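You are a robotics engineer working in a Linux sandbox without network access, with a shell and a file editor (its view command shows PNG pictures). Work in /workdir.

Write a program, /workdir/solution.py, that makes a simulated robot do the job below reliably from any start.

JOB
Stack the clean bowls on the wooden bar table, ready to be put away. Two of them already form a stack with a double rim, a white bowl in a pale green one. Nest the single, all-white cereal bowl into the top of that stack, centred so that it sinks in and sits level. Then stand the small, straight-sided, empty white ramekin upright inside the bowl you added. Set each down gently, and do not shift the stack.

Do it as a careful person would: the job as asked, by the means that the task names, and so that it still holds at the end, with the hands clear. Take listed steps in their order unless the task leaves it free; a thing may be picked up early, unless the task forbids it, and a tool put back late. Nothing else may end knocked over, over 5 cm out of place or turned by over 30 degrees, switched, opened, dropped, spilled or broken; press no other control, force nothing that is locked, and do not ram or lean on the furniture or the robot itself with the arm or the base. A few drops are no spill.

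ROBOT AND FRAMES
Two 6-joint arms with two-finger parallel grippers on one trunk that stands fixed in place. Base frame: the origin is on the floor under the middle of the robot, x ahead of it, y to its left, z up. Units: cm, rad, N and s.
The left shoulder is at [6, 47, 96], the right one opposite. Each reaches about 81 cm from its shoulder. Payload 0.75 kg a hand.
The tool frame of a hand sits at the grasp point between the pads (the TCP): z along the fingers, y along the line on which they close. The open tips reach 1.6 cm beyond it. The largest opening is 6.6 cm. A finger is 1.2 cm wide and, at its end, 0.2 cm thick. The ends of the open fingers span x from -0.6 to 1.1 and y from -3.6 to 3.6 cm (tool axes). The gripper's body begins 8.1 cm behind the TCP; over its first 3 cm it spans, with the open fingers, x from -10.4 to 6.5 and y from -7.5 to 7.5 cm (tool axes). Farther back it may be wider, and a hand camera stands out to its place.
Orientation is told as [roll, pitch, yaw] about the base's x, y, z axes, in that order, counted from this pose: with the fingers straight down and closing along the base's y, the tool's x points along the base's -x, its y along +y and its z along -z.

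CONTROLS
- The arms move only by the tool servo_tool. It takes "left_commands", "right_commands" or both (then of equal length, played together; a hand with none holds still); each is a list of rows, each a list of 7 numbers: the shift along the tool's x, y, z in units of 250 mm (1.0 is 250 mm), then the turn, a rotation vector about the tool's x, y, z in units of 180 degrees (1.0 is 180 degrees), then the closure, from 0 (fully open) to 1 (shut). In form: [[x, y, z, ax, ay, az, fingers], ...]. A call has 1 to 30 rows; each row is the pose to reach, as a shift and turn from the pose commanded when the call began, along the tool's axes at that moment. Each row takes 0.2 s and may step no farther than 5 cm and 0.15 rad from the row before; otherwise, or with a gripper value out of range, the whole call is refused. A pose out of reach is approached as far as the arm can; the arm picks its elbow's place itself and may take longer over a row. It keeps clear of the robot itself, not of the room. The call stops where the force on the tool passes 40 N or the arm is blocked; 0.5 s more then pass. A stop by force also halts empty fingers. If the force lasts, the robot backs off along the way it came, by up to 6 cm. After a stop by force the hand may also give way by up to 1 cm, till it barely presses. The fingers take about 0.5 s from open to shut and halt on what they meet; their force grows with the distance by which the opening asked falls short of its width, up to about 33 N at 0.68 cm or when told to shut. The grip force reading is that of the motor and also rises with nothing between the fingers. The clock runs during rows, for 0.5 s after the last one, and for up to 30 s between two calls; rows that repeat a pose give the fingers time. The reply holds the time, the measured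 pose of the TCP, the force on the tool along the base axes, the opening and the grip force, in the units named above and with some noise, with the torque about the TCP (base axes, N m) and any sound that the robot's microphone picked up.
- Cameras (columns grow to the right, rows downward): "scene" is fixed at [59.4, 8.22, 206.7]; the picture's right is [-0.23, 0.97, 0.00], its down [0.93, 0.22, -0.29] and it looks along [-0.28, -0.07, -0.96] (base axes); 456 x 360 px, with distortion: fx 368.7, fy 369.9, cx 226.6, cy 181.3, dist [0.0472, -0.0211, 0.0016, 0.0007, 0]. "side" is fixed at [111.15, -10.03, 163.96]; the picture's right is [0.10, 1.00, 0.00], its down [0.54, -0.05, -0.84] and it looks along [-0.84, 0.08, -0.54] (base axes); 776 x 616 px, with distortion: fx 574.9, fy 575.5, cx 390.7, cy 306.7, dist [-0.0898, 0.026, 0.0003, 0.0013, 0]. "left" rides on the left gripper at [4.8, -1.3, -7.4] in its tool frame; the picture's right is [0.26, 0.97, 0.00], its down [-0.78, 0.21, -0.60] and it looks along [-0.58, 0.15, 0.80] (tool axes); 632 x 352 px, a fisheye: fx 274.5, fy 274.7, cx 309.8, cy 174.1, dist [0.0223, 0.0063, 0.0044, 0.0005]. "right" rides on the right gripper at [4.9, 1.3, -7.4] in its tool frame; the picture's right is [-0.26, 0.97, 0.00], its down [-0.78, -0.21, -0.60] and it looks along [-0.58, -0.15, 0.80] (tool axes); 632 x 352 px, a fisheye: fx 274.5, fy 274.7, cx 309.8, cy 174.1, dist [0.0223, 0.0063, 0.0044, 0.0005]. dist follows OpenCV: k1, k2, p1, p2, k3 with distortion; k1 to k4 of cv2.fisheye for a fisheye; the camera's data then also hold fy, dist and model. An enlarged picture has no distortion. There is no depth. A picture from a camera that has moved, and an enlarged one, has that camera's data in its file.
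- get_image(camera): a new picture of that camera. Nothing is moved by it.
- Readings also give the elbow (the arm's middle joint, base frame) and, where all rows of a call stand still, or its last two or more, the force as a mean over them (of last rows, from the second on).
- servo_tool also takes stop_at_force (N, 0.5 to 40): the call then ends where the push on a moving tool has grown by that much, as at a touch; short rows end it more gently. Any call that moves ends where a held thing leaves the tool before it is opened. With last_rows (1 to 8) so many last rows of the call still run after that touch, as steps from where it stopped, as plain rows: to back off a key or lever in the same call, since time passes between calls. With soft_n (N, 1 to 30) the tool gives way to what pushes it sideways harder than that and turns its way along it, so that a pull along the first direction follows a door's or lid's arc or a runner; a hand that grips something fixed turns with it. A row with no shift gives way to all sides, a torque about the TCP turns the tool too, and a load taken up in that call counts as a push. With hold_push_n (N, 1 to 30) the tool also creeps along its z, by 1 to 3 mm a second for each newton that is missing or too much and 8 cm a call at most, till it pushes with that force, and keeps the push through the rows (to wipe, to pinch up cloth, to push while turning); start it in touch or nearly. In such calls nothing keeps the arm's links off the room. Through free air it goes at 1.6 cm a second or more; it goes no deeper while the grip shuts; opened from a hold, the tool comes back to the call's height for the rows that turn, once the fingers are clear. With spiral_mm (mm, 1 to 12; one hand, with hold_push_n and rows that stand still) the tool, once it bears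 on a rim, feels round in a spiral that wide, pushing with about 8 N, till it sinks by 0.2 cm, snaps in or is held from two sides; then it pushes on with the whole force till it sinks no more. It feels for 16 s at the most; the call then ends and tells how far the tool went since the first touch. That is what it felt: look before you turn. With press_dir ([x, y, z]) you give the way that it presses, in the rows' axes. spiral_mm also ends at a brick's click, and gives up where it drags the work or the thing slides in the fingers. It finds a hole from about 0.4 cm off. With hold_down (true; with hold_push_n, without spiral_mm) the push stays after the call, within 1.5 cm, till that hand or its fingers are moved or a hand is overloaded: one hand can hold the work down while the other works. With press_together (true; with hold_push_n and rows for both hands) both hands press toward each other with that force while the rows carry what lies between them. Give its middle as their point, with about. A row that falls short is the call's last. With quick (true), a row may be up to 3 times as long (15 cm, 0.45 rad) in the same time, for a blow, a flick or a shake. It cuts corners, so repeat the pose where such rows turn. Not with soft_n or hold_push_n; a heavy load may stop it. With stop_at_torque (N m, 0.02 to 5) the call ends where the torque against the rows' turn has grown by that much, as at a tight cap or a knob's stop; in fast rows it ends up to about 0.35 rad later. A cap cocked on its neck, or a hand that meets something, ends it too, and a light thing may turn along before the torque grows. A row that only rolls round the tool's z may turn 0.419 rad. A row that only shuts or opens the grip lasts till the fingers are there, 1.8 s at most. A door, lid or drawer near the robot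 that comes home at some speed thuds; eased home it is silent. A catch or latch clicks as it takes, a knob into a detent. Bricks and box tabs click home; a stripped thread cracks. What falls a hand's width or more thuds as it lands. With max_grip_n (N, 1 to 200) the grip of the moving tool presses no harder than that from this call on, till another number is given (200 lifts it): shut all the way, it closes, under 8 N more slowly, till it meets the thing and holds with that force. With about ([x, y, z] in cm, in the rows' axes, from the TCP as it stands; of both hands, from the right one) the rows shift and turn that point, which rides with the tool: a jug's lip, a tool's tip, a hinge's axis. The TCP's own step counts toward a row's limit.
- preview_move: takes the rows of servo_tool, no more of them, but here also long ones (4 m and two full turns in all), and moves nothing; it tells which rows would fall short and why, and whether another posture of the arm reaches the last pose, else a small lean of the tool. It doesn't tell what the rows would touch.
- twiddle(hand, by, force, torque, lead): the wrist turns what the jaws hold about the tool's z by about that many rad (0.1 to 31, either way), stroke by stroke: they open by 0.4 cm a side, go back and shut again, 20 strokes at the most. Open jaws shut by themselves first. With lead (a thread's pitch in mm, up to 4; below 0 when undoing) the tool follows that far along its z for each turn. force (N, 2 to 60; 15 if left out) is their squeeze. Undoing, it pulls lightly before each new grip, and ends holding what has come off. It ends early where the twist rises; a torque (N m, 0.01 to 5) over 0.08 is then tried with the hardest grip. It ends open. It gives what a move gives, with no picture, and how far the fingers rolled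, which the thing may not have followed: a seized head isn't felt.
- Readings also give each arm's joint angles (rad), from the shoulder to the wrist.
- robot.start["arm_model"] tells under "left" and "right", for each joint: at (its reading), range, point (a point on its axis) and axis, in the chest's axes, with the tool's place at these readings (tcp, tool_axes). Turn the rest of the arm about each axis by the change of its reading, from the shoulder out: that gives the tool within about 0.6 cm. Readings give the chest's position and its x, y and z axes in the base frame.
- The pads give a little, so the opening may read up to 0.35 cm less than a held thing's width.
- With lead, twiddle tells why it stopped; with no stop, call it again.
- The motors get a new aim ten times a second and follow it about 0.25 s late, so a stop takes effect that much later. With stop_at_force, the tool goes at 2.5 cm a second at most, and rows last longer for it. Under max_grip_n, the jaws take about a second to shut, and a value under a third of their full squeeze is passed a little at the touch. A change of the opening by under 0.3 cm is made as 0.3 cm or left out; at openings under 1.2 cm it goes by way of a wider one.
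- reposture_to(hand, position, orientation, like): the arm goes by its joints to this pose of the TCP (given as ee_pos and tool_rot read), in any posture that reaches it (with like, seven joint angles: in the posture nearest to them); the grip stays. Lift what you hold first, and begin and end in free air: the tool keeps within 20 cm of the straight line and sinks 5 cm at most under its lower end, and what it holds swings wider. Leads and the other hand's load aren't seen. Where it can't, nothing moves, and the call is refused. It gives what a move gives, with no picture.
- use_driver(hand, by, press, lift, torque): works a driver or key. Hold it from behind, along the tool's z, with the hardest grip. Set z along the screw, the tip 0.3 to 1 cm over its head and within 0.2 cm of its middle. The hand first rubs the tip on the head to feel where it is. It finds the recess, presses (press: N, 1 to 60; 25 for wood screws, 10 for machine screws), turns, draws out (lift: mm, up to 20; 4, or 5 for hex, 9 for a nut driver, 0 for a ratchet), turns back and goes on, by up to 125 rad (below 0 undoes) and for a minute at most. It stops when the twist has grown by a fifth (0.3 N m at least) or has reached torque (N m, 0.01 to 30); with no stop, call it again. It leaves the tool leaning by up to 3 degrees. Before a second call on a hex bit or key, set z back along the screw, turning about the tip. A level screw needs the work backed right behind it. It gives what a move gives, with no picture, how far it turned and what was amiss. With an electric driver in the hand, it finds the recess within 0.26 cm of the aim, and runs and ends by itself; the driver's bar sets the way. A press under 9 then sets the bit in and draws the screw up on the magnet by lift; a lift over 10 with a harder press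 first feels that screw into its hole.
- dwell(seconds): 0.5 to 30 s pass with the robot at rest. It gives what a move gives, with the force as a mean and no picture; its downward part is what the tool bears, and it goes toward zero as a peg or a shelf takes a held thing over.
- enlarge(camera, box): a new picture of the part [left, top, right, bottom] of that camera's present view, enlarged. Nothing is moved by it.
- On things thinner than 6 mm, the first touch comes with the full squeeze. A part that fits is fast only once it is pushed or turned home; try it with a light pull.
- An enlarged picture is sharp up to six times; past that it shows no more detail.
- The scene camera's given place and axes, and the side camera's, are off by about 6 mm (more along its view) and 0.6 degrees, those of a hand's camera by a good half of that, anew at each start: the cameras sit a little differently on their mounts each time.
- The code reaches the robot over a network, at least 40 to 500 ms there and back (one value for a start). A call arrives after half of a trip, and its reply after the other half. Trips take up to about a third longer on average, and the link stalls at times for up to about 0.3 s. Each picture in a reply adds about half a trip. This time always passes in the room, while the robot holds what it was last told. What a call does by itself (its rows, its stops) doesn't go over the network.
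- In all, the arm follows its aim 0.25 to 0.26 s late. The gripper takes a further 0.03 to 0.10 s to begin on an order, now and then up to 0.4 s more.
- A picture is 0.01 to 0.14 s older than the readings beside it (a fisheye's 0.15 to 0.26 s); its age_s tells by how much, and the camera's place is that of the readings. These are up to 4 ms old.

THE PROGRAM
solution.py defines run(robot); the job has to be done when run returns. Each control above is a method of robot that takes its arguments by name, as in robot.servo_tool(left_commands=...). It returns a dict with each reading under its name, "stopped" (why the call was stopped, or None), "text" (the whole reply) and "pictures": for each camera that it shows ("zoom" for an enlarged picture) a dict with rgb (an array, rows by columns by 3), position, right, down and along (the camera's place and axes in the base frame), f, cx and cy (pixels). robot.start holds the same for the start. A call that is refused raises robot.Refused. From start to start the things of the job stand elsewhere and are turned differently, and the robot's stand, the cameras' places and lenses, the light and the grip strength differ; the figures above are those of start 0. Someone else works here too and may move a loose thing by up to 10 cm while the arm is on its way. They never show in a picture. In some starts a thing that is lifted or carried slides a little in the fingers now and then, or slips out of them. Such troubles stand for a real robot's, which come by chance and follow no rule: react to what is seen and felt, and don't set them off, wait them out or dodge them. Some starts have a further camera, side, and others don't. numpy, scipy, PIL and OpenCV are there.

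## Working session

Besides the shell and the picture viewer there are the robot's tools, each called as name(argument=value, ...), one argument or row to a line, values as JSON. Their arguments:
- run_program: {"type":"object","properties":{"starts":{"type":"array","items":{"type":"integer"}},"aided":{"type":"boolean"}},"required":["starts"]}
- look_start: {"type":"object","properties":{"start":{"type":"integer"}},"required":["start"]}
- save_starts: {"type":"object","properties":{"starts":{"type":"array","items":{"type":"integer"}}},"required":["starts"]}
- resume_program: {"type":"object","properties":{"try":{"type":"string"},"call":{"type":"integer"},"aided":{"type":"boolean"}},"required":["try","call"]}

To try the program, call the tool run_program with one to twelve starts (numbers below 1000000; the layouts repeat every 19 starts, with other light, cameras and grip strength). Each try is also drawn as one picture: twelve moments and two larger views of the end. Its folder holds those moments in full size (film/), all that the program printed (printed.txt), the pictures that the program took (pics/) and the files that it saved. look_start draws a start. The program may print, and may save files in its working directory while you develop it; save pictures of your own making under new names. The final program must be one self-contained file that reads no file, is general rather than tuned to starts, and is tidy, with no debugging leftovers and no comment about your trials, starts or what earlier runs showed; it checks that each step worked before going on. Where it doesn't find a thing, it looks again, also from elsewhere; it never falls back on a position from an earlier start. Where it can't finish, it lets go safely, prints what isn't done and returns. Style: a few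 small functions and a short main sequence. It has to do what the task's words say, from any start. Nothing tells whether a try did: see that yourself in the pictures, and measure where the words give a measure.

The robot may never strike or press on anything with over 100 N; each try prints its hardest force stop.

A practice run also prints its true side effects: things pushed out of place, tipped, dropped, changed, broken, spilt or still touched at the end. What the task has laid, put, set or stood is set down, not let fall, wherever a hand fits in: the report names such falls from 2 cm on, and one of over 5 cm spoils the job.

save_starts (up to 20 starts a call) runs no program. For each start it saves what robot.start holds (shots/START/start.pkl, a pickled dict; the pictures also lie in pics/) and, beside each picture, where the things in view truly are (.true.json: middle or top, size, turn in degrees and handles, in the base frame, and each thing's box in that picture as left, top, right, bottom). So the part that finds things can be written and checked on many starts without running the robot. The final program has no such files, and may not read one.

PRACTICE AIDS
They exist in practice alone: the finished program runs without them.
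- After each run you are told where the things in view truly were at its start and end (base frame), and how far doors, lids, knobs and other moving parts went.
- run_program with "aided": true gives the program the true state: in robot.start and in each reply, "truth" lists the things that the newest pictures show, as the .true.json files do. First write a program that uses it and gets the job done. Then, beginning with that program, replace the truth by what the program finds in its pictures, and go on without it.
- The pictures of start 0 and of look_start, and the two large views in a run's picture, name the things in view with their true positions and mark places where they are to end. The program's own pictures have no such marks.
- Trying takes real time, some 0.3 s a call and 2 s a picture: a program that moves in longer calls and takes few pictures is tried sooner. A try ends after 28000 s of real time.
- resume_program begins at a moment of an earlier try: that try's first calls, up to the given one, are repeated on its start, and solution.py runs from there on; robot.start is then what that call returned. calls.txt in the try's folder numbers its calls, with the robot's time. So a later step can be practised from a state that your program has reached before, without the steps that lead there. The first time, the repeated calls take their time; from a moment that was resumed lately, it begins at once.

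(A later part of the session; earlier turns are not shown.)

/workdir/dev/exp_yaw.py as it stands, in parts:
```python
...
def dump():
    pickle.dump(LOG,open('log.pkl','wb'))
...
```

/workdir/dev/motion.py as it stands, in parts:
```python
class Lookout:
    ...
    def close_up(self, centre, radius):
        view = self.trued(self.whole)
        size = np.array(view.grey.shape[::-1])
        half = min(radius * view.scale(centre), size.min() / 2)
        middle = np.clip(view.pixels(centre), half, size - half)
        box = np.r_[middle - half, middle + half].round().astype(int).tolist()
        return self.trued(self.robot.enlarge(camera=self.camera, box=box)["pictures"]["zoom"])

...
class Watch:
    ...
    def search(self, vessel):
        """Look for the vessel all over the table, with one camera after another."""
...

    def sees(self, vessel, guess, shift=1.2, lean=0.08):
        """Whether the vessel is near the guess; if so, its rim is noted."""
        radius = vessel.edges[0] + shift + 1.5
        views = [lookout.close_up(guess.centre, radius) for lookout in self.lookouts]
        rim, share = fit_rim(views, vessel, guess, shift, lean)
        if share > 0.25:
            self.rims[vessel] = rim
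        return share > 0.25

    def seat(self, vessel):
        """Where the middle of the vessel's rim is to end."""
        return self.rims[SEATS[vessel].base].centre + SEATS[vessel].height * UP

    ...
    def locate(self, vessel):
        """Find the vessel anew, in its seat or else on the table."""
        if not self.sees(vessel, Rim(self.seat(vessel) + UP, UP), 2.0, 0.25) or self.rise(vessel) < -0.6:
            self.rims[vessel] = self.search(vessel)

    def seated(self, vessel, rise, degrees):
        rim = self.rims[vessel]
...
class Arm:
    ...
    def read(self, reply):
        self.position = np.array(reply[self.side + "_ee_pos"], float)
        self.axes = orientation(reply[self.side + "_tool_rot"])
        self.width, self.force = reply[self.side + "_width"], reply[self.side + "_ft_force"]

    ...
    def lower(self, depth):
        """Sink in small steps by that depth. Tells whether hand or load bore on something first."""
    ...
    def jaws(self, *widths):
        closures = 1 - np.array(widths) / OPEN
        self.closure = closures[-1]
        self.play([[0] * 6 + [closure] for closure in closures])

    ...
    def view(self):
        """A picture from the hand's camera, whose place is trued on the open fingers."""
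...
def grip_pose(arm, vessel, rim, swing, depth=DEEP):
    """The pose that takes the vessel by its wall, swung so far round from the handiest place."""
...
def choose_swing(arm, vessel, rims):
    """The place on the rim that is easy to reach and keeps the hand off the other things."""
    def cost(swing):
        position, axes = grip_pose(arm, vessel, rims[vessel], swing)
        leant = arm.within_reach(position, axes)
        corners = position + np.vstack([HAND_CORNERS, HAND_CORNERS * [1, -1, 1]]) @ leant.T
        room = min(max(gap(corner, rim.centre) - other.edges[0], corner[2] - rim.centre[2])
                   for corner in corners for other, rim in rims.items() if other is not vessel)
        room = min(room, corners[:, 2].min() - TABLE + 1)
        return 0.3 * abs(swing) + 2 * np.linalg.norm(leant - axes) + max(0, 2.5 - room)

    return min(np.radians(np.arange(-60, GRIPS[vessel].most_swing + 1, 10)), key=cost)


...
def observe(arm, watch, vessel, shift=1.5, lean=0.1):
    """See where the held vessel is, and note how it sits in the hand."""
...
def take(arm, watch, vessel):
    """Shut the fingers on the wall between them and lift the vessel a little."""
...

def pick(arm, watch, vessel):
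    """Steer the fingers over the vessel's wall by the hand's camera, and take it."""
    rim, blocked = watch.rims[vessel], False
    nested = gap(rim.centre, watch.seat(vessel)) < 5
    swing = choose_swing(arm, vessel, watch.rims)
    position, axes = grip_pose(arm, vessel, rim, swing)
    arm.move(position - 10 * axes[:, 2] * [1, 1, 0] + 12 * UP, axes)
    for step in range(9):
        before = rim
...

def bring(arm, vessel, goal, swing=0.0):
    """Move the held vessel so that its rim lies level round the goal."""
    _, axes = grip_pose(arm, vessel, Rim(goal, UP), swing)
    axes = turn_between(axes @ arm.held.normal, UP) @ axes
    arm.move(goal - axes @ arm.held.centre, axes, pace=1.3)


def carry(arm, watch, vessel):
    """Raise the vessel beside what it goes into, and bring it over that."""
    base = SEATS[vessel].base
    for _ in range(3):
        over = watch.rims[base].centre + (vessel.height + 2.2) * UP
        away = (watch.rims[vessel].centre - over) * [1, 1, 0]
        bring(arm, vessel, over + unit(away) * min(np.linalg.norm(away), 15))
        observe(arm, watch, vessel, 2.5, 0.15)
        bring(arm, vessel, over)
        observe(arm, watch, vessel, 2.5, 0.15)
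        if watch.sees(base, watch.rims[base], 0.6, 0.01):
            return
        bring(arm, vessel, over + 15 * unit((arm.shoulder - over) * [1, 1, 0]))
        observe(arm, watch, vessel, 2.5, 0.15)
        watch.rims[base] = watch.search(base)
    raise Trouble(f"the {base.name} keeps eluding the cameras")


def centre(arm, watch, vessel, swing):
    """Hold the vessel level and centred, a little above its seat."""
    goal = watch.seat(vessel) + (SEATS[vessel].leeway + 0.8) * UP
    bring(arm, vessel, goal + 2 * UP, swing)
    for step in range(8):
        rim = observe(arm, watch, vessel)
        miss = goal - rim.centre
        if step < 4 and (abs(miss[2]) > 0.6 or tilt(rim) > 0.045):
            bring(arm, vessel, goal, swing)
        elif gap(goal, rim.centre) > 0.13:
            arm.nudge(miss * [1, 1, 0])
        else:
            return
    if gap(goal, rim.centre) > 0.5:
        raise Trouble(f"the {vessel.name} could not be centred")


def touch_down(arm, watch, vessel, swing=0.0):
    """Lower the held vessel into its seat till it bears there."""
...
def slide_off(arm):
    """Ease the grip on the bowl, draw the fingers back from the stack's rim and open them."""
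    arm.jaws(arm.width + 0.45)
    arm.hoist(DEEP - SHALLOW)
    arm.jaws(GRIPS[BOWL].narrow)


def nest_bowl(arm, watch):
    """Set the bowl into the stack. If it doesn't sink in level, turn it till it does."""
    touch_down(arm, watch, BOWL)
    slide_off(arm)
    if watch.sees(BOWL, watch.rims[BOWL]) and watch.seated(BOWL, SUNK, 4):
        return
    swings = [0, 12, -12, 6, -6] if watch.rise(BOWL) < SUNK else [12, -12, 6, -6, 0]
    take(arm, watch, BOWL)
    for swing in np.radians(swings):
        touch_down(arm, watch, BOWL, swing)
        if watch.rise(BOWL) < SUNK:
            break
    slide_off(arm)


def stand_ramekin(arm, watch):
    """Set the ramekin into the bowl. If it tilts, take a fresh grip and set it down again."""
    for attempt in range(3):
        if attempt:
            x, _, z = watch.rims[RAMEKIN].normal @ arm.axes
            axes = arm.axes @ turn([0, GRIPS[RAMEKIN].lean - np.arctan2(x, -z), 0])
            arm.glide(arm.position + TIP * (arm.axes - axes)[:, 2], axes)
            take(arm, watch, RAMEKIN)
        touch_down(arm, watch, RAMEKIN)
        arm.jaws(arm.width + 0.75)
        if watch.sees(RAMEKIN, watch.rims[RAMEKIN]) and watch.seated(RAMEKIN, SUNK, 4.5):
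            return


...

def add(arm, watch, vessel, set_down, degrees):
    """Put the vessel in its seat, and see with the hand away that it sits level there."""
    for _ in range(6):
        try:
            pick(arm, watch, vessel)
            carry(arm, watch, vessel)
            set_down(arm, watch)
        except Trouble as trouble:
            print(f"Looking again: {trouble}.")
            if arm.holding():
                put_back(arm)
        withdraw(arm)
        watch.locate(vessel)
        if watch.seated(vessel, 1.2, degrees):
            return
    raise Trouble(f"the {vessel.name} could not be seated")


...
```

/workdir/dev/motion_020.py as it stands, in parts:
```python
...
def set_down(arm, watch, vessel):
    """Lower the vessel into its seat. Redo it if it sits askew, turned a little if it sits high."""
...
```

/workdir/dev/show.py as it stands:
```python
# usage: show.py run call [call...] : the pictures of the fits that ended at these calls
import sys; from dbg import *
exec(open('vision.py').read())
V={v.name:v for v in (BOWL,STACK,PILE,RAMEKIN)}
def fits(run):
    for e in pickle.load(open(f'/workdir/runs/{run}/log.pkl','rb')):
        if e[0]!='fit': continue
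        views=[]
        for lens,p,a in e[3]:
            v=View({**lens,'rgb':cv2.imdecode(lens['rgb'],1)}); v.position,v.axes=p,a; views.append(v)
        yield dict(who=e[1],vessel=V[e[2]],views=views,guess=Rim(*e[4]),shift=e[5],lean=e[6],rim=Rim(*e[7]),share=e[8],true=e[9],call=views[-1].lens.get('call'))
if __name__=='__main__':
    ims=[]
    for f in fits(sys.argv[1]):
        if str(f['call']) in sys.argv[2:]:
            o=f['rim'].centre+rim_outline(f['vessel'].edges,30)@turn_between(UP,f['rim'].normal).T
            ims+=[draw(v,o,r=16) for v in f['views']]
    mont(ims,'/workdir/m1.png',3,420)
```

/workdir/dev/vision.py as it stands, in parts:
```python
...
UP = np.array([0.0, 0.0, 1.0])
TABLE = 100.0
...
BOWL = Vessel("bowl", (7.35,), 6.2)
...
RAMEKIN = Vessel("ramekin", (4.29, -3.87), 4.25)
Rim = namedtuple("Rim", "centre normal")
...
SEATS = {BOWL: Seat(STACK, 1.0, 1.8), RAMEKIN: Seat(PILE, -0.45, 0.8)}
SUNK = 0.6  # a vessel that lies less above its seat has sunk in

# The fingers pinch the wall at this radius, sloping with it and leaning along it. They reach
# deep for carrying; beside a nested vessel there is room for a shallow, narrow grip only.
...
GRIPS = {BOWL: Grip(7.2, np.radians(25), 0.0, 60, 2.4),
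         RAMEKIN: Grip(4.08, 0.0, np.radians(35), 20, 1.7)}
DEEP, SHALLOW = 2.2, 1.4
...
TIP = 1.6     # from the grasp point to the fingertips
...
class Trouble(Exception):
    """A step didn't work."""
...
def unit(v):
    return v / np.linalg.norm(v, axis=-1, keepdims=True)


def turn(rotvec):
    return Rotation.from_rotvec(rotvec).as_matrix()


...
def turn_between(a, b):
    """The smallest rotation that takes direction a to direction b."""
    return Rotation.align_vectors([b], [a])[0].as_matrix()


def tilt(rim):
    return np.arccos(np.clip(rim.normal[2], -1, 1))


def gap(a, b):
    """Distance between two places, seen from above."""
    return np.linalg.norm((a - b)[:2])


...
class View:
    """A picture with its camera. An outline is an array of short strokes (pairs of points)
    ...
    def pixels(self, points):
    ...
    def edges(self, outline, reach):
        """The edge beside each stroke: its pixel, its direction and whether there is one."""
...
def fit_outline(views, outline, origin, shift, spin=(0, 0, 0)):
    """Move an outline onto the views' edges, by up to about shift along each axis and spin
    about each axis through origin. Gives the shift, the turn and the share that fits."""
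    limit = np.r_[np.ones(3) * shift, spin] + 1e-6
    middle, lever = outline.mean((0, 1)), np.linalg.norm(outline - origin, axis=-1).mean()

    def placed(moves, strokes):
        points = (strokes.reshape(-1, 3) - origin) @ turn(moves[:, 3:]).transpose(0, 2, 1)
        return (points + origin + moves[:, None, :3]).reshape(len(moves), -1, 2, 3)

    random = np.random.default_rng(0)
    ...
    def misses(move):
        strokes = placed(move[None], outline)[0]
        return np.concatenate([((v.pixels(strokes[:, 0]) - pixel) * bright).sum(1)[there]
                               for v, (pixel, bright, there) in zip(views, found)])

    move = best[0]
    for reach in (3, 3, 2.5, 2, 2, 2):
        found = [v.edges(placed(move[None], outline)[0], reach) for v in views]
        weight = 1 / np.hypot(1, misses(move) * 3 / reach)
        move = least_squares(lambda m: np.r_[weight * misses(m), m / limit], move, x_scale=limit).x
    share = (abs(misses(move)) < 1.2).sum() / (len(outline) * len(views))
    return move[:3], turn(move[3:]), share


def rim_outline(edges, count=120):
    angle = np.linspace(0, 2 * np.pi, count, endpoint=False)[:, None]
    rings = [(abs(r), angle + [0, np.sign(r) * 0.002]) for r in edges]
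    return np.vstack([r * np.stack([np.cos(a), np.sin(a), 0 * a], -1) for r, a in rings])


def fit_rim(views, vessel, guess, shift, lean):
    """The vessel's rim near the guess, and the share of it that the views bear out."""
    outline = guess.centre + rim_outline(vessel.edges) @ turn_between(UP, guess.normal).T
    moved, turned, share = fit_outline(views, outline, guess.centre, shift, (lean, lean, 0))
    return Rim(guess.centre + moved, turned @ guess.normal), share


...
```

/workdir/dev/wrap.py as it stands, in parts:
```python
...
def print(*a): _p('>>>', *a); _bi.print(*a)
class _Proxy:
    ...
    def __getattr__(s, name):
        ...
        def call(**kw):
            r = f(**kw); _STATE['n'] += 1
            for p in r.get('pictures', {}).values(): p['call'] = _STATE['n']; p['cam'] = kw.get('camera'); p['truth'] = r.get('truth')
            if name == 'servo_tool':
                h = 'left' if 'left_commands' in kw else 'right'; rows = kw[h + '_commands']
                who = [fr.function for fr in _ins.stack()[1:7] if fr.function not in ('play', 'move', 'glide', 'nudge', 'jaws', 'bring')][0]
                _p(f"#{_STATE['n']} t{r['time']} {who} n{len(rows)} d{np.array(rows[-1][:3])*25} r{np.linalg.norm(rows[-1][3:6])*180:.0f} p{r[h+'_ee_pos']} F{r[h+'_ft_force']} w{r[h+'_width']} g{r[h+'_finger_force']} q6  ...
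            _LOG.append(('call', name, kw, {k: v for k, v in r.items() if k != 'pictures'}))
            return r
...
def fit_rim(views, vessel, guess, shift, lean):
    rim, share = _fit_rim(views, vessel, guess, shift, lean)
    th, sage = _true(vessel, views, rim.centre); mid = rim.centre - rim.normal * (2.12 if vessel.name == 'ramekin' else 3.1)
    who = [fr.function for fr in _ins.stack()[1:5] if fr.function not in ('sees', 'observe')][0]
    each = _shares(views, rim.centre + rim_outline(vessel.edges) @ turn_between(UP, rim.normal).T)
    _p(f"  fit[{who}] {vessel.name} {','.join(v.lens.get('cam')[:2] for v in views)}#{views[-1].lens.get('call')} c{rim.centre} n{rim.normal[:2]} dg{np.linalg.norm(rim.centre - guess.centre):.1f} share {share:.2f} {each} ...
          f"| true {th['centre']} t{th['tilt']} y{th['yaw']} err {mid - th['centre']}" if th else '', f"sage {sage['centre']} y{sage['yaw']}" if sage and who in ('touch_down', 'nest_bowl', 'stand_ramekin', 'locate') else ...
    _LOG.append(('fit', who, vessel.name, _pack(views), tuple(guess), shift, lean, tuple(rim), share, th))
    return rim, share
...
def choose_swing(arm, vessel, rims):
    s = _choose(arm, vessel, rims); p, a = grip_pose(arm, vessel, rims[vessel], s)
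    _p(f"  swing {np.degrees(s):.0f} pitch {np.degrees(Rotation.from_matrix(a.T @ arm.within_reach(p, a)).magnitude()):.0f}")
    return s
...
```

```bash
cd /workdir/dev; python3 - <<'E'
def sub(s,a,b):
    assert s.count(a)==1,a
    return s.replace(a,b)
v=open('vision.py').read()
v=sub(v,'''    about each axis through origin. Gives the shift, the turn and the share that fits."""''',
'''    about each axis through origin. Gives the shift, the turn and the share of the outline
    that the best view bears out."""''')
v=sub(v,'''        return np.concatenate([((v.pixels(strokes[:, 0]) - pixel) * bright).sum(1)[there]
                               for v, (pixel, bright, there) in zip(views, found)])
''','''        return [((v.pixels(strokes[:, 0]) - pixel) * bright).sum(1)[there]
                for v, (pixel, bright, there) in zip(views, found)]
''')
v=sub(v,'''        weight = 1 / np.hypot(1, misses(move) * 3 / reach)
        move = least_squares(lambda m: np.r_[weight * misses(m), m / limit], move, x_scale=limit).x
    share = (abs(misses(move)) < 1.2).sum() / (len(outline) * len(views))
''','''        weight = 1 / np.hypot(1, np.hstack(misses(move)) * 3 / reach)
        move = least_squares(lambda m: np.r_[weight * np.hstack(misses(m)), m / limit],
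                             move, x_scale=limit).x
    share = max((abs(miss) < 1.2).sum() for miss in misses(move)) / len(outline)
''')
v=sub(v,'''and the share of it that the views bear out.''','''and the share of it that was seen.''')
v=sub(v,'''SUNK = 0.6  # a vessel that lies less above its seat has sunk in
''','''SUNK = 0.6     # a vessel that lies less above its seat has sunk in
BESIDE = 15.0  # a carried vessel clears the stack at this distance from its middle
''')
open('vision.py','w').write(v)

m=open('motion.py').read()
m=sub(m,'''    def sees(self, vessel, guess, shift=1.2, lean=0.08):
        """Whether the vessel is near the guess; if so, its rim is noted."""
        radius = vessel.edges[0] + shift + 1.5
        views = [lookout.close_up(guess.centre, radius) for lookout in self.lookouts]
        rim, share = fit_rim(views, vessel, guess, shift, lean)
        if share > 0.25:
            self.rims[vessel] = rim
        return share > 0.25
''','''    def find(self, vessel, guess, shift, lean):
        """The vessel's rim if it is near the guess, else None."""
        radius = vessel.edges[0] + shift + 1.5
        views = [lookout.close_up(guess.centre, radius) for lookout in self.lookouts]
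        rim, share = fit_rim(views, vessel, guess, shift, lean)
        return rim if share > 0.27 else None

    def sees(self, vessel, guess, shift=1.2, lean=0.08):
        """Whether the vessel is near the guess; if so, its rim is noted."""
        rim = self.find(vessel, guess, shift, lean)
        self.rims[vessel] = rim or self.rims[vessel]
        return rim is not None

    def base(self, vessel):
        """The rim of what the vessel goes into."""
        return self.rims[SEATS[vessel].base]
''')
m=sub(m,'''        return self.rims[SEATS[vessel].base].centre + SEATS[vessel].height * UP''','''        return self.base(vessel).centre + SEATS[vessel].height * UP''')
m=sub(m,'''            self.rims[vessel] = self.search(vessel)

    def seated''','''            self.sees(SEATS[vessel].base, self.base(vessel), 2.0, 0.02)
            self.rims[vessel] = self.search(vessel)

    def seated''')
m=sub(m,'''        return 0.3 * abs(swing) + 2 * np.linalg.norm(leant - axes) + max(0, 2.5 - room)''',
'''        return 0.3 * abs(swing) + 2 * np.linalg.norm(leant - axes) + max(0, 2.5 - room) - position[2] / 2''')
m=sub(m,'''"""The place on the rim that is easy to reach and keeps the hand off the other things."""''','''"""A place on the rim that is high, easy to reach and keeps the hand off the other things."""''')
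a=m.index('def pick('); b=m.index('def bring(')
m=m[:a]+'''def sight(arm, vessel, guess, shift, lean):
    """The vessel's rim as the hand's camera shows it."""
    rim, share = fit_rim([arm.view()], vessel, guess, shift, lean)
    if share < 0.3:
        raise Trouble(f"the {vessel.name} is no longer where it was")
    return rim


def grasp(arm, watch, vessel, rim, swing):
    """Steer the fingers onto the vessel's wall by the hand's camera, and take it."""
    depth, blocked = DEEP, False
    nested = gap(watch.rims[vessel].centre, watch.seat(vessel)) < 5
    if nested:
        edge, _ = grip_pose(arm, vessel, watch.rims[vessel], swing, TIP)
        depth = np.clip(edge[2] - watch.base(vessel).centre[2] - 0.5, SHALLOW, DEEP)
        arm.jaws(GRIPS[vessel].narrow)
    for step in range(8):
        before, rim = rim, sight(arm, vessel, rim, 1.8 if step else 2.5, 0.06)
        if step > 1 and gap(rim.centre, before.centre) > 1:
            raise Trouble(f"the {vessel.name} has moved")
        position, axes = grip_pose(arm, vessel, rim, swing, depth)
        height = arm.position[2] - position[2]
        if gap(arm.position, position) > min(0.55, arm.width / 4) or not -0.6 < height < 3:
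            arm.move(position + 2.2 * UP, axes, pace=1.5)
        elif height < (0.8 if blocked else 0.3):
            arm.held = Rim((rim.centre - position) @ axes, rim.normal @ axes)
            return take(arm, watch, vessel)
        elif blocked and nested:
            break
        else:
            blocked = arm.lower(height)
    raise Trouble(f"the fingers could not be set on the {vessel.name}")


def pick(arm, watch, vessel):
    """Go to the vessel, see it with the hand's camera from there, and grasp it."""
    swing = choose_swing(arm, vessel, watch.rims)
    position, axes = grip_pose(arm, vessel, watch.rims[vessel], swing)
    arm.move(position - 10 * axes[:, 2] * [1, 1, 0] + 12 * UP, axes)
    rim = sight(arm, vessel, watch.rims[vessel], 5, 0.15)
    position, axes = grip_pose(arm, vessel, rim, swing)
    arm.move(position + 5 * unit(UP - axes[:, 2]), axes, pace=1.5)
    grasp(arm, watch, vessel, rim, swing)


'''+m[b:]
a=m.index('def carry('); b=m.index('def centre(')
m=m[:a]+'''def carry(arm, watch, vessel):
    """Raise the vessel beside what it goes into, and bring it over that."""
    def hold(aside):
        bring(arm, vessel, watch.base(vessel).centre + aside + (vessel.height + 2.2) * UP)
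        observe(arm, watch, vessel, 2.5, 0.15)

    base = SEATS[vessel].base
    away = (watch.rims[vessel].centre - watch.seat(vessel)) * [1, 1, 0]
    hold(unit(away) * min(np.linalg.norm(away), BESIDE))
    hold(0)
    if not watch.find(base, watch.rims[base], 0.6, 0.01):
        hold(BESIDE * unit((arm.shoulder - watch.seat(vessel)) * [1, 1, 0]))
        watch.sees(base, watch.search(base), 1.2, 0.01)
        hold(0)


def skirt(arm, watch):
    """Carry the ramekin low round the stack, so that it is not raised at the table's near edge."""
    middle = np.r_[watch.seat(RAMEKIN)[:2], TABLE + RAMEKIN.height + 2.5]
    away = (watch.rims[RAMEKIN].centre - middle) * [1, 1, 0]
    while away[0] < -7:
        away = BESIDE * unit(turn(-0.45 * UP) @ away)
        bring(arm, RAMEKIN, middle + away)
        observe(arm, watch, RAMEKIN, 2.5, 0.15)


'''+m[b:]
m=sub(m,'''    touch_down(arm, watch, BOWL)
    slide_off(arm)
    if watch.sees(BOWL, watch.rims[BOWL]) and watch.seated(BOWL, SUNK, 4):''','''    carry(arm, watch, BOWL)
    touch_down(arm, watch, BOWL)
    slide_off(arm)
    if watch.sees(BOWL, watch.rims[BOWL]) and watch.seated(BOWL, SUNK, 5.5):''')
m=sub(m,'''    take(arm, watch, BOWL)
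''','''    grasp(arm, watch, BOWL, watch.rims[BOWL], 0)
''')
m=sub(m,'''set it down again."""
    for attempt''','''set it down again."""
    skirt(arm, watch)
    carry(arm, watch, RAMEKIN)
    for attempt''')
m=sub(m,'''def add(arm, watch, vessel, set_down, degrees):''','''def add(arm, watch, vessel, put_in, degrees):''')
m=sub(m,'''            carry(arm, watch, vessel)
            set_down(arm, watch)
''','''            put_in(arm, watch)
''')
open('motion.py','w').write(m)
w=open('wrap.py').read()
w=w.replace("for fr in _ins.stack()[1:5] if fr.function not in ('sees', 'observe')","for fr in _ins.stack()[1:8] if fr.function not in ('sees', 'observe', 'find', 'sight', 'hold')")
w=w.replace("('play', 'move', 'glide', 'nudge', 'jaws', 'bring')","('play', 'move', 'glide', 'nudge', 'jaws', 'bring', 'hold')").replace("_ins.stack()[1:7]","_ins.stack()[1:9]")
open('wrap.py','w').write(w)
E
cat vision.py motion.py wrap.py > ../solution.py; python3 -m pyflakes ../solution.py 2>/dev/null; python3 -c "import sys; sys.path.insert(0,'..'); import solution"
```

```text
(no output)
```

run_program(
  starts=[40,48,38,49,52,53],
  aided=true,
)

```text
start 40: the program ran to its end; ended at 357 s after 317 calls; force stops 0; side effects: none; picture: runs/023_start40/film.png
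truly, at the start (base frame, cm): cereal bowl middle [35.8, -6.3, 103.1], turned -95.0 degrees; pantry bowl top [51.0, 17.0, 100.5], turned 90.0 degrees; ramekin middle [33.9, 11.5, 102.1], turned 63.0 degrees; sage bowl middle [51.0, 17.0, 104.0], turned 90.0 degrees; cereal bowl middle [51.0, 17.0, 103.1], turned 90.0 degrees
truly, at the end (base frame, cm): cereal bowl middle [50.9, 16.9, 105.1], turned -97.0 degrees; pantry bowl top [50.9, 16.9, 100.5], turned 83.0 degrees; ramekin middle [50.9, 17.0, 105.5], turned 84.0 degrees; sage bowl middle [50.9, 16.9, 104.1], turned 83.0 degrees; cereal bowl middle [50.9, 16.9, 103.1], turned 83.0 degrees
The bowl is nested in the stack, and the ramekin stands in it.

start 48: the program ran to its end; ended at 256 s after 217 calls; force stops 0; side effects: none; picture: runs/023_start48/film.png
truly, at the start (base frame, cm): cereal bowl middle [45.0, -13.0, 103.1], turned 90.0 degrees; pantry bowl top [51.0, 7.0, 100.5], turned 90.0 degrees; ramekin middle [33.3, 9.1, 102.1], turned -4.0 degrees
truly, at the end (base frame, cm): cereal bowl middle [51.0, 7.0, 105.1], turned 90.0 degrees; pantry bowl top [51.0, 7.0, 100.5], turned 90.0 degrees; ramekin middle [51.0, 6.9, 105.5], turned 15.0 degrees
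Looking again: a move was stopped: stopped in row 5 (left hand): the held thing left the tool; the commanded pose is now the measured one.
The bowl is nested in the stack, and the ramekin stands in it.

start 38: the program ran to its end; ended at 231 s after 210 calls; force stops 0; side effects: none; picture: runs/023_start38/film.png
truly, at the start (base frame, cm): cereal bowl middle [45.0, -3.0, 103.1], turned 90.0 degrees; pantry bowl top [51.0, 17.0, 100.5], turned 90.0 degrees; ramekin middle [33.8, 18.4, 102.1], turned -4.0 degrees; sage bowl middle [51.0, 17.0, 104.0], turned 90.0 degrees; cereal bowl middle [51.0, 17.0, 103.1], turned 90.0 degrees
truly, at the end (base frame, cm): cereal bowl middle [51.0, 17.0, 105.1], turned 90.0 degrees; pantry bowl top [51.0, 17.0, 100.5], turned 90.0 degrees; ramekin middle [51.1, 17.0, 105.5], turned 15.0 degrees; sage bowl middle [51.0, 17.0, 104.1], turned 90.0 degrees; cereal bowl middle [51.0, 17.0, 103.1], turned 90.0 degrees
The bowl is nested in the stack, and the ramekin stands in it.

start 49: the program ran to its end; ended at 803 s after 554 calls; force stops 0; side effects: none; picture: runs/023_start49/film.png
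truly, at the start (base frame, cm): cereal bowl middle [40.0, -8.0, 103.1], turned 90.0 degrees; pantry bowl top [46.0, 12.0, 100.5], turned 90.0 degrees; ramekin middle [28.0, 13.3, 102.1], turned 80.0 degrees; sage bowl middle [46.0, 12.0, 104.0], turned 90.0 degrees; cereal bowl middle [46.0, 12.0, 103.1], turned 90.0 degrees
truly, at the end (base frame, cm): cereal bowl middle [46.0, 11.9, 105.1], turned 124.0 degrees; pantry bowl top [46.0, 11.9, 100.5], turned 88.0 degrees; ramekin middle [45.7, 11.4, 105.5], turned 107.0 degrees; sage bowl middle [46.0, 11.9, 104.1], turned 88.0 degrees; cereal bowl middle [46.0, 11.9, 103.1], turned 88.0 degrees
Looking again: the held ramekin is not to be seen.
Looking again: the ramekin is no longer where it was.
Looking again: the ramekin is no longer where it was.
Looking again: the ramekin is no longer where it was.
Looking again: the ramekin is no longer where it was.
Looking again: the held ramekin is not to be seen.
Not put in place: the ramekin; the ramekin could not be seated.

start 52: the program ran to its end; ended at 269 s after 201 calls; force stops 0; side effects: none; picture: runs/023_start52/film.png
truly, at the start (base frame, cm): cereal bowl middle [33.6, -13.9, 103.1], turned 4.0 degrees; pantry bowl top [46.0, 7.0, 100.5], turned 90.0 degrees; ramekin middle [32.5, 5.9, 102.1], turned -81.0 degrees; sage bowl middle [46.0, 7.0, 104.0], turned 90.0 degrees; cereal bowl middle [46.0, 7.0, 103.1], turned 90.0 degrees
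truly, at the end (base frame, cm): cereal bowl middle [45.2, 7.3, 105.1], turned 14.0 degrees; pantry bowl top [45.2, 7.3, 100.5], turned 86.0 degrees; ramekin middle [45.2, 7.4, 105.5], turned -67.0 degrees; sage bowl middle [45.2, 7.3, 104.1], turned 86.0 degrees; cereal bowl middle [45.2, 7.3, 103.1], turned 86.0 degrees
The bowl is nested in the stack, and the ramekin stands in it.

start 53: the program ran to its end; ended at 285 s after 201 calls; force stops 0; side effects: none; picture: runs/023_start53/film.png
truly, at the start (base frame, cm): cereal bowl middle [40.0, -8.0, 103.1], turned 90.0 degrees; pantry bowl top [46.0, 12.0, 100.5], turned 90.0 degrees; ramekin middle [28.5, 7.1, 102.1], turned -100.0 degrees; sage bowl middle [46.0, 12.0, 104.0], turned 90.0 degrees; cereal bowl middle [46.0, 12.0, 103.1], turned 90.0 degrees
truly, at the end (base frame, cm): cereal bowl middle [45.8, 12.1, 105.1], turned 125.0 degrees; pantry bowl top [45.8, 12.1, 100.5], turned 89.0 degrees; ramekin middle [45.8, 12.1, 105.5], turned -80.0 degrees; sage bowl middle [45.8, 12.1, 104.1], turned 89.0 degrees; cereal bowl middle [45.8, 12.1, 103.1], turned 89.0 degrees
The bowl is nested in the stack, and the ramekin stands in it.
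```

```bash
cd /workdir/dev; cp vision.py vision_023.py; cp motion.py motion_023.py; python3 summ.py 023 | cut -c1-120
```

```text
== 023_start38 t231.3 grip 33.9
 tak b#42 z10.5 t15 s.89 | z7.5 t15 y82 
 tou b#92 z8.6 t2 s.89 | z5.5 t2 y96 [51.0,17.0]y90
 nes b#100 z8.2 t0 s.93 | z5.1 t0 y90 [51.0,17.0]y90
 loc b#114 z8.2 t0 s.00 | z5.1 t0 y90 [51.0,17.0]y90
 tou r#190 z7.8 t3 s.63 | z5.5 t3 y15 [51.0,17.0]y90
 sta r#194 z7.7 t2 s.63 | z5.5 t3 y15 [51.0,17.0]y90
 loc r#209 z7.7 t3 s.90 | z5.5 t3 y15 [51.0,17.0]y90
== 023_start40 t356.6 grip 33.7
 tou b#92 z9.0 t2 s.89 | z5.9 t2 y-74 [51.0,17.0]y90
 nes b#101 z9.0 t2 s.93 | z5.9 t2 y-74 [51.0,17.0]y90
 tou b#157 z9.0 t2 s.95 | z5.9 t1 y-74 [51.0,16.9]y91
 tou b#193 z8.5 t1 s.91 | z5.4 t1 y-96 [51.0,17.1]y85
 loc b#211 z8.2 t0 s.96 | z5.1 t0 y-96 [51.0,17.0]y84
 tou r#295 z7.8 t1 s.70 | z5.5 t1 y86 [51.0,17.0]y84
 sta r#299 z7.8 t2 s.71 | z5.5 t1 y86 [50.9,17.0]y84
 loc r#316 z7.7 t1 s.99 | z5.5 t1 y84 [50.9,16.9]y83
== 023_start48 t256.3 grip 33.8
    >>> NOSIDE
 tak b#40 z11.8 t15 s.88 | z8.8 t14 y89 
 tou b#74 z9.2 t2 s.91 | z6.1 t2 y97 [51.0,7.0]y90
 nes b#82 z8.2 t1 s.94 | z5.1 t0 y90 [51.0,7.0]y90
 loc b#94 z8.2 t1 s.00 | z5.1 t0 y90 
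   #120 t140.1 take >>> Looking again: a move was stopped: stopped in row 5 (left hand): the held thing left the to
 loc r#135 z9.2 t14 s.07 | z2.1 t1 y-3 
 loc s#137 z8.2 t1 s.00 | z5.1 t0 y90 
 tou r#196 z7.7 t1 s.59 | z5.5 t1 y14 [51.0,7.0]y90
 sta r#199 z7.7 t2 s.57 | z5.5 t2 y15 [51.0,7.0]y90
 loc r#216 z7.7 t2 s.95 | z5.5 t2 y15 
== 023_start49 t802.9 grip 21.9
    >>> NOSIDE
 tou b#69 z9.3 t1 s.88 | z6.2 t1 y114 [46.0,12.0]y90
 nes b#77 z9.0 t7 s.89 | z5.9 t7 y116 [45.8,12.0]y88
 tou b#124 z9.1 t2 s.84 | z6.0 t1 y134 [46.0,11.9]y89
 tou b#151 z9.1 t2 s.88 | z6.0 t1 y110 [46.1,12.0]y87
 tou b#170 z8.9 t1 s.84 | z5.8 t1 y128 [46.1,12.0]y88
 tou b#200 z9.1 t1 s.89 | z5.9 t1 y116 [46.1,12.0]y88
 tou b#220 z9.0 t2 s.86 | z5.8 t1 y122 [46.1,12.0]y88
 loc b#241 z8.5 t4 s.97 | z5.4 t4 y123 [46.1,12.0]y87
 tou r#308 z9.0 t2 s.30 | z10.2 t3 y99 [46.1,12.0]y87
 tou r#348 z7.7 t3 s.58 | z6.4 t5 y99 [46.1,11.9]y87
 sta r#351 z8.0 t12 s.58 | z5.7 t13 y98 [46.1,11.9]y87
 tak r#360 z7.8 t12 s.19 | z8.8 t17 y94 
 tak r#362 z6.4 t20 s.22 | z8.9 t17 y94 
   #358 t468.9 take >>> Looking again: the held ramekin is not to be seen.
 loc r#393 z7.8 t16 s.96 | z5.6 t17 y100 [46.0,11.9]y88
   #397 t533.0 grasp >>> Looking again: the ramekin is no longer where it was.
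 loc r#414 z7.8 t16 s.96 | z5.6 t17 y100 [46.0,11.9]y88
   #420 t574.6 grasp >>> Looking again: the ramekin is no longer where it was.
 loc r#438 z7.8 t16 s.95 | z5.6 t17 y100 [46.0,11.9]y88
   #442 t613.9 grasp >>> Looking again: the ramekin is no longer where it was.
 loc r#459 z7.8 t16 s.95 | z5.6 t17 y100 [46.0,11.9]y88
   #460 t648.0 pick >>> Looking again: the ramekin is no longer where it was.
 loc r#477 z7.8 t16 s.95 | z5.6 t17 y100 [46.0,11.9]y88
 tak r#519 z8.7 t19 s.17 | z8.2 t17 y109 
 tak r#521 z10.3 t22 s.17 | z8.3 t18 y109 
   #517 t743.4 take >>> Looking again: the held ramekin is not to be seen.
 loc r#553 z7.8 t14 s.98 | z5.5 t15 y107 [46.0,11.9]y88
   #551 t796.5 withdraw >>> Not put in place: the ramekin; the ramekin could not be seated.
== 023_start52 t268.7 grip 27.6
 tou b#77 z9.0 t2 s.88 | z5.9 t2 y18 [45.9,7.1,104.2]y90
 nes b#86 z8.2 t0 s.93 | z5.1 t0 y16 [45.3,7.4]y88
 loc b#100 z8.2 t1 s.97 | z5.1 t0 y16 [45.3,7.4]y88
 tou r#180 z7.8 t1 s.58 | z5.6 t1 y-66 [45.3,7.4]y87
 sta r#184 z7.8 t1 s.63 | z5.5 t1 y-65 [45.2,7.4,104.2]y87
 loc r#200 z7.7 t2 s.90 | z5.5 t2 y-67 [45.2,7.3]y86
== 023_start53 t284.7 grip 33.7
 tou b#75 z9.3 t1 s.74 | z6.3 t1 y117 [46.0,12.0]y90
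 nes b#84 z8.2 t0 s.80 | z5.1 t0 y125 [45.8,12.1]y89
 loc b#97 z8.2 t0 s.98 | z5.1 t0 y125 [45.8,12.1]y89
 tou r#181 z7.7 t2 s.68 | z5.5 t1 y-79 [45.8,12.1]y89
 sta r#185 z7.7 t1 s.61 | z5.5 t1 y-79 [45.8,12.1]y89
 loc r#200 z7.7 t1 s.76 | z5.5 t0 y-80 [45.8,12.1]y89
```

```bash
cd /workdir/dev; grep -v "lower n3\|outline\[\|hoist n3" ../runs/023_start49/trace.txt | awk '/#2[7-9][0-9] |#3[0-6][0-9] /' | cut -c1-200; python3 show.py 023_start49 308 348 360
```

```text
  fit[skirt] ramekin sc,ri#271 c[ 32.89  19.81 107.27] n[-0.    0.01] dg0.2 share 0.68 [0.17 0.67] | true [33.1, 20.2, 105.1] t1 y97.0 err [-0.21 -0.41  0.05] 
#272 t355.7 skirt n8 d[-2.42 -6.15 -0.38] r10 p[34.61, 22.92, 106.38] F[-9.7, 6.0, -6.1] w0.57 g21.1 q6 2.545 
  fit[skirt] ramekin sc,ri#274 c[ 37.61  24.5  107.28] n[-0.01  0.01] dg0.1 share 0.60 [0.1 0.6] | true [37.8, 24.9, 105.0] t1 y107.0 err [-0.18 -0.42  0.16] 
#275 t360.0 skirt n8 d[ 0.88 -6.75  1.75] r7 p[41.33, 24.49, 105.94] F[-11.5, 4.9, -5.4] w0.57 g21.2 q6 2.553 
  fit[skirt] ramekin sc,ri#277 c[ 44.83  28.06 105.54] n[-0.01 -0.02] dg2.2 share 0.61 [0.04 0.61] | true [44.3, 26.9, 104.5] t1 y114.0 err [ 0.55  1.21 -1.08] 
#278 t364.8 carry n10 d[ 6.01  0.06 -7.5 ] r1 p[41.66, 23.27, 115.41] F[-10.2, 6.0, -11.2] w0.57 g21.0 q6 2.663 
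  fit[carry] ramekin sc,ri#280 c[ 45.37  27.98 114.43] n[-0.   -0.01] dg1.2 share 0.55 [0.09 0.54] | true [44.5, 25.7, 113.9] t2 y114.0 err [ 0.87  2.29 -1.59] 
#281 t370.3 carry n14 d[10.73  9.46  5.48] r14 p[41.14, 7.91, 116.03] F[-12.9, 13.5, -15.0] w0.57 g20.9 q6 2.723 
  fit[carry] ramekin sc,ri#283 c[ 46.    12.42 114.04] n[-0.02 -0.03] dg1.3 share 0.47 [0.04 0.48] | true [44.5, 9.9, 114.6] t2 y100.0 err [ 1.53  2.58 -2.68] 
  fit[carry] stack of three sc,ri#285 c[ 45.67  11.68 108.49] n[ 0.02 -0.07] dg0.0 share 0.64 [0.15 0.64] | true [45.9, 12.2, 105.4] t4 y123.0 err [-0.3  -0.32 -0.  ] 
#286 t375.1 centre n4 d[-0.72  0.66  2.13] r2 p[41.11, 6.96, 112.8] F[10.9, -11.9, 8.5] w0.57 g21.1 q6 2.709 
  fit[centre] ramekin sc,ri#288 c[ 46.01  11.29 110.44] n[-0.01  0.02] dg0.2 share 0.41 [0.04 0.42] | true [44.5, 8.9, 111.3] t4 y100.0 err [ 1.52  2.36 -2.98] 
#289 t378.1 centre n3 d[-0.77  0.18  0.5 ] r1 p[40.94, 7.09, 111.69] F[16.5, -14.5, 10.3] w0.57 g20.4 q6 2.709 
  fit[centre] ramekin sc,ri#291 c[ 46.14  11.84 108.8 ] n[ 0.   -0.02] dg0.7 share 0.40 [0.07 0.41] | true [44.3, 9.0, 110.2] t5 y100.0 err [ 1.83  2.88 -3.52] 
#292 t381.4 centre n3 d[ 0.44  0.46 -0.84] r1 p[40.58, 6.97, 112.09] F[10.4, -10.1, 1.4] w0.57 g21.0 q6 2.709 
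  fit[centre] ramekin sc,ri#294 c[ 45.86  11.85 109.06] n[-0.   -0.01] dg0.2 share 0.40 [0.05 0.4 ] | true [43.9, 8.9, 110.6] t5 y100.0 err [ 1.97  2.97 -3.66] 
#295 t384.7 centre n3 d[0.11 0.24 0.07] r0 p[40.3, 6.77, 112.17] F[12.7, -11.1, 3.5] w0.57 g20.8 q6 2.712 
  fit[centre] ramekin sc,ri#297 c[ 45.63  11.69 109.06] n[-0.   -0.02] dg0.1 share 0.40 [0.07 0.39] | true [43.7, 8.7, 110.7] t5 y100.0 err [ 1.94  3.03 -3.76] 
  fit[touch_down] ramekin sc,ri#308 c[ 45.09  11.43 109.02] n[-0.04 -0.01] dg0.8 share 0.30 [0.03 0.31] | true [43.6, 8.7, 110.2] t3 y99.0 err [ 1.59  2.76 -3.3 ] sage [46.1, 12.0, 104.1] y87.0
#309 t402.6 centre n5 d[ 1.61 -0.82 -2.4 ] r3 p[40.58, 7.37, 115.21] F[-14.2, 12.1, -14.0] w0.55 g20.8 q6 2.721 
  fit[centre] ramekin sc,ri#311 c[ 45.49  11.91 112.91] n[0.01 0.03] dg0.5 share 0.44 [0.02 0.44] | true [43.9, 9.2, 113.7] t5 y99.0 err [ 1.58  2.65 -2.91] 
#312 t406.1 centre n5 d[-1.57 -0.12  3.08] r2 p[40.88, 6.98, 111.78] F[-9.3, 9.5, -7.8] w0.55 g20.6 q6 2.71 
  fit[centre] ramekin sc,ri#314 c[ 45.94  11.52 109.11] n[-0.01  0.01] dg0.5 share 0.41 [0.05 0.41] | true [44.2, 8.8, 110.3] t5 y100.0 err [ 1.75  2.71 -3.31] 
#315 t409.1 centre n3 d[-0.17  0.19 -0.1 ] r0 p[40.78, 7.05, 111.47] F[8.9, -8.2, 10.1] w0.53 g21.2 q6 2.707 
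  fit[centre] ramekin sc,ri#317 c[ 45.7   11.23 109.14] n[-0.05  0.03] dg0.5 share 0.41 [0.05 0.4 ] | true [44.2, 8.8, 110.1] t3 y99.0 err [ 1.61  2.36 -3.08] 
#318 t412.2 centre n3 d[ 0.07 -0.2  -0.68] r3 p[40.5, 7.45, 112.39] F[-13.7, 12.7, -12.5] w0.52 g21.0 q6 2.721 
  fit[centre] ramekin sc,ri#320 c[ 44.88  10.88 110.89] n[0.   0.02] dg1.3 share 0.43 [0.05 0.43] | true [43.9, 9.2, 111.0] t4 y98.0 err [ 0.97  1.65 -2.23] 
#321 t415.7 centre n4 d[-0.95 -1.07  0.93] r1 p[41.34, 8.12, 111.42] F[1.9, -1.6, 5.8] w0.52 g21.1 q6 2.697 
  fit[centre] ramekin sc,ri#323 c[ 45.62  11.41 110.11] n[ 0.02 -0.  ] dg0.2 share 0.45 [0.05 0.44] | true [44.7, 9.9, 110.0] t4 y98.0 err [ 0.88  1.52 -2.01] 
#324 t419.1 centre n3 d[-0.16 -0.15 -0.1 ] r0 p[41.47, 8.27, 111.11] F[2.5, -3.7, 4.4] w0.52 g21.3 q6 2.691 
  fit[centre] ramekin sc,ri#326 c[ 45.39  11.03 110.45] n[ 0.03 -0.01] dg0.9 share 0.50 [0.05 0.5 ] | true [44.8, 10.1, 109.7] t5 y98.0 err [ 0.52  0.94 -1.36] 
#327 t422.6 centre n3 d[-0.39 -0.5  -0.23] r0 p[41.85, 8.82, 110.64] F[7.3, -6.5, 6.5] w0.52 g20.6 q6 2.674 
  fit[centre] ramekin sc,ri#329 c[ 45.64  11.37 110.24] n[ 0.05 -0.01] dg0.4 share 0.55 [0.07 0.55] | true [45.2, 10.6, 109.2] t5 y98.0 err [ 0.34  0.79 -1.08] 
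#330 t425.9 centre n3 d[-0.2  -0.14 -0.12] r0 p[41.93, 9.03, 110.37] F[9.6, -8.8, 7.1] w0.52 g20.7 q6 2.669 
  fit[centre] ramekin sc,ri#332 c[ 45.69  11.49 110.05] n[ 0.05 -0.01] dg0.1 share 0.58 [0.05 0.58] | true [45.3, 10.8, 108.9] t5 y98.0 err [ 0.27  0.72 -0.96] 
#333 t429.2 centre n3 d[-0.12 -0.06 -0.07] r0 p[42.02, 9.17, 110.29] F[10.8, -9.3, 5.3] w0.52 g21.6 q6 2.667 
  fit[touch_down] ramekin sc,ri#348 c[ 45.98  11.59 107.72] n[ 0.06 -0.01] dg0.4 share 0.58 [0.05 0.59] | true [45.7, 11.1, 106.4] t5 y99.0 err [ 0.16  0.5  -0.8 ] sage [46.1, 11.9, 104.1] y87.0
#349 t450.5 stand_ramekin n1 d[0. 0. 0.] r0 p[42.32, 9.37, 107.83] F[4.2, -0.8, -0.5] w1.25 g0.3 q6 2.644 
  fit[stand_ramekin] ramekin sc,ri#351 c[ 45.52  11.35 108.03] n[0.11 0.18] dg0.6 share 0.58 [0.12 0.58] | true [45.7, 11.4, 105.7] t13 y98.0 err [-0.41 -0.44  0.26] sage [46.1, 11.9, 104.1] y87.0
#352 t454.1 stand_ramekin n5 d[-0.4   0.    0.05] r15 p[42.08, 9.47, 107.29] F[14.7, -10.4, 4.0] w1.25 g0.6 q6 2.445 
#353 t461.3 take n4 d[0. 0. 0.] r0 p[42.16, 9.59, 107.35] F[9.9, -7.0, 1.1] w0.49 g3.4 q6 2.442 
#358 t468.9 take n5 d[ 1.36  0.07 -1.47] r0 p[41.74, 9.75, 110.09] F[1.6, -0.4, -10.5] w0.35 g21.0 q6 2.48 
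  fit[take] ramekin sc,ri#360 c[ 43.6    8.99 107.79] n[-0.02  0.21] dg4.0 share 0.19 [0.14 0.18] | true [45.3, 11.3, 108.8] t17 y94.0 err [-1.66 -2.76 -3.08] 
  fit[take] ramekin sc,ri#362 c[ 44.54  10.25 106.39] n[-0.2   0.29] dg4.0 share 0.22 [0.2  0.15] | true [45.3, 11.3, 108.9] t17 y94.0 err [-0.34 -1.67 -4.49] 
#363 t475.4 put_back n7 d[ 4.02  0.2  -4.32] r1 p[41.17, 10.12, 117.92] F[-12.8, 8.5, -12.5] w0.35 g21.2 q6 2.587 
#364 t477.2 put_back n4 d[-0.7  -0.77  1.96] r2 p[42.1, 9.62, 115.97] F[-13.6, 9.8, -11.4] w0.35 g21.0 q6 2.592 
#365 t479.6 put_back n8 d[-4.4  -0.35  4.93] r0 p[42.49, 9.43, 108.63] F[10.0, -7.8, 4.7] w0.35 g20.6 q6 2.485 
```

View /workdir/m1.png

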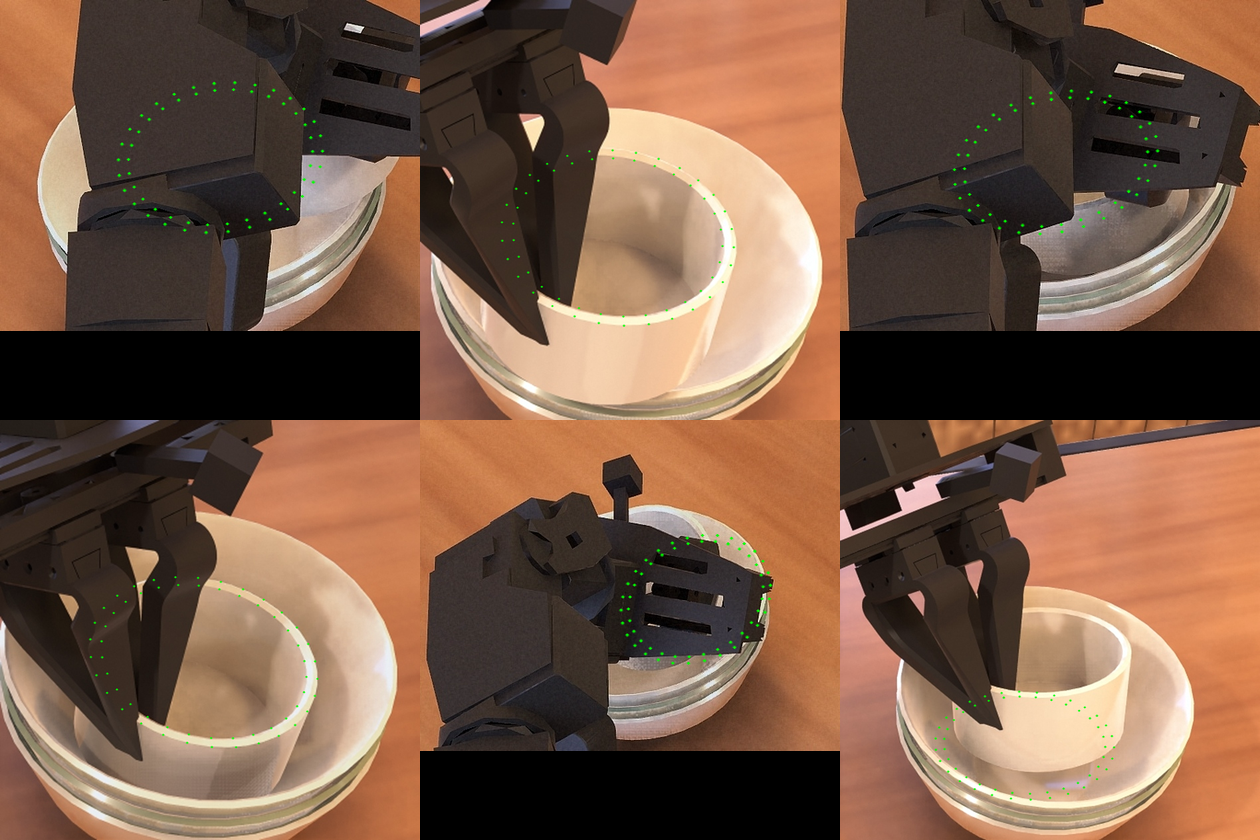

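```bash
cd /workdir/dev; cat > ev.py <<'E'
# offline check of fit variants on logged lookout pictures, without the side camera
import sys,glob,re; from dbg import *
exec(open('show.py').read().split("if __name__")[0])
from multiprocessing import Pool
def shares(views,vessel,rim):
    o=rim.centre+rim_outline(vessel.edges)@turn_between(UP,rim.normal).T; out=[]
    for v in views:
        pixel,bright,there=v.edges(o,2); out.append((there&(abs(((v.pixels(o[:,0])-pixel)*bright).sum(1))<1.2)).mean())
    return np.array(out)
def A(views,*a): return fit_rim(views,*a)
def B(views,vessel,*a,cut=0.2):
    rim,s=fit_rim(views,vessel,*a); sh=shares(views,vessel,rim)
    keep=[v for v,x in zip(views,sh) if x>cut]
    return fit_rim(keep,vessel,*a) if 0<len(keep)<len(views) else (rim,s)
class Masked(View):
    def contrast(self,pixels,bright,blur):
        step,across=View.contrast(self,pixels,bright,blur)
        top=self.lens['rgb'].max(2); lit=(top>0.42*np.percentile(top,99)).astype(np.uint8)
        k=int(1.5*blur+1)*2+1; lit=cv2.erode(lit,np.ones((k,k)))
        m=cv2.remap(lit,pixels.astype(np.float32),None,cv2.INTER_NEAREST)
        return step*m,across*m
def mask(views):
    out=[]
    for v in views:
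        m=Masked(v.lens); m.position,m.axes=v.position,v.axes; out.append(m)
    return out
def C(views,*a): return A(mask(views),*a)
def D(views,*a): return B(mask(views),*a)
VAR=dict(A=A,B=B,C=C,D=D)
def job(run):
    F=list(fits(run)); out=[]; rng=np.random.default_rng(1)
    def mid(f,rim): return rim.centre-rim.normal*(2.12 if f['vessel'].name=='ramekin' else 3.1)
    bias=np.median([mid(f,f['rim'])-f['true']['centre'] for f in F if len(f['views'])>1 and f['true'] and f['share']>.5 and f['who']!='locate' and f['vessel'].name=='bowl'],0)
    G=[f for f in F if f['who'] in('take','skirt','carry','touch_down','stand_ramekin','centre') and f['true'] and f['vessel'].name=='ramekin' and f['shift']<3.9]
    for f in G[::max(1,len(G)//(30 if '023_start49' in run else 9))]:
        views=[v for v in f['views'] if v.lens['cam']!='side']
        g=Rim(np.array(f['true']['centre'])+bias+2.12*UP+rng.uniform(-.8,.8,3),f['guess'].normal)
        row=[run,f['call'],f['who']]
        for k in sys.argv[1]:
            rim,share=VAR[k](views,f['vessel'],g,f['shift'],f['lean'])
            row.append((np.linalg.norm(mid(f,rim)-f['true']['centre']-bias),abs(np.degrees(tilt(rim))-f['true']['tilt']),share))
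        out.append(row)
    return out
if __name__=='__main__':
    runs=[d.split('/')[-1] for d in sorted(glob.glob('/workdir/runs/02[123]_start*'))]
    with Pool(2) as p: R=sum(p.map(job,runs,1),[])
    pickle.dump(R,open('ev.pkl','wb')); E=np.array([r[3:] for r in R]); print(len(R))
    for i,k in enumerate(sys.argv[1]):
        e=E[:,i]; print(k,'err pct50,75,90,97,100',np.percentile(e[:,0],[50,75,90,97,100]).round(2),'tilt',np.percentile(e[:,1],[50,90,100]).round(1),'share min',np.sort(e[:,2])[:4].round(2))
E
time OMP_NUM_THREADS=1 python3 ev.py ABCD
```

```text
160
A err pct50,75,90,97,100 [0.2  0.32 0.7  1.62 5.25] tilt [0.4 1.6 7.5] share min [0.18 0.2  0.23 0.39]
B err pct50,75,90,97,100 [0.21 0.31 0.58 1.11 5.25] tilt [0.5 1.6 2.6] share min [0.18 0.18 0.39 0.43]
C err pct50,75,90,97,100 [0.2  0.25 0.41 0.91 4.39] tilt [0.6 1.6 8.2] share min [0.18 0.2  0.32 0.41]
D err pct50,75,90,97,100 [0.23 0.37 0.48 0.91 4.39] tilt [0.6 1.7 8.2] share min [0.18 0.2  0.32 0.41]
real	5m13.105s
user	9m56.895s
sys	0m11.603s
```

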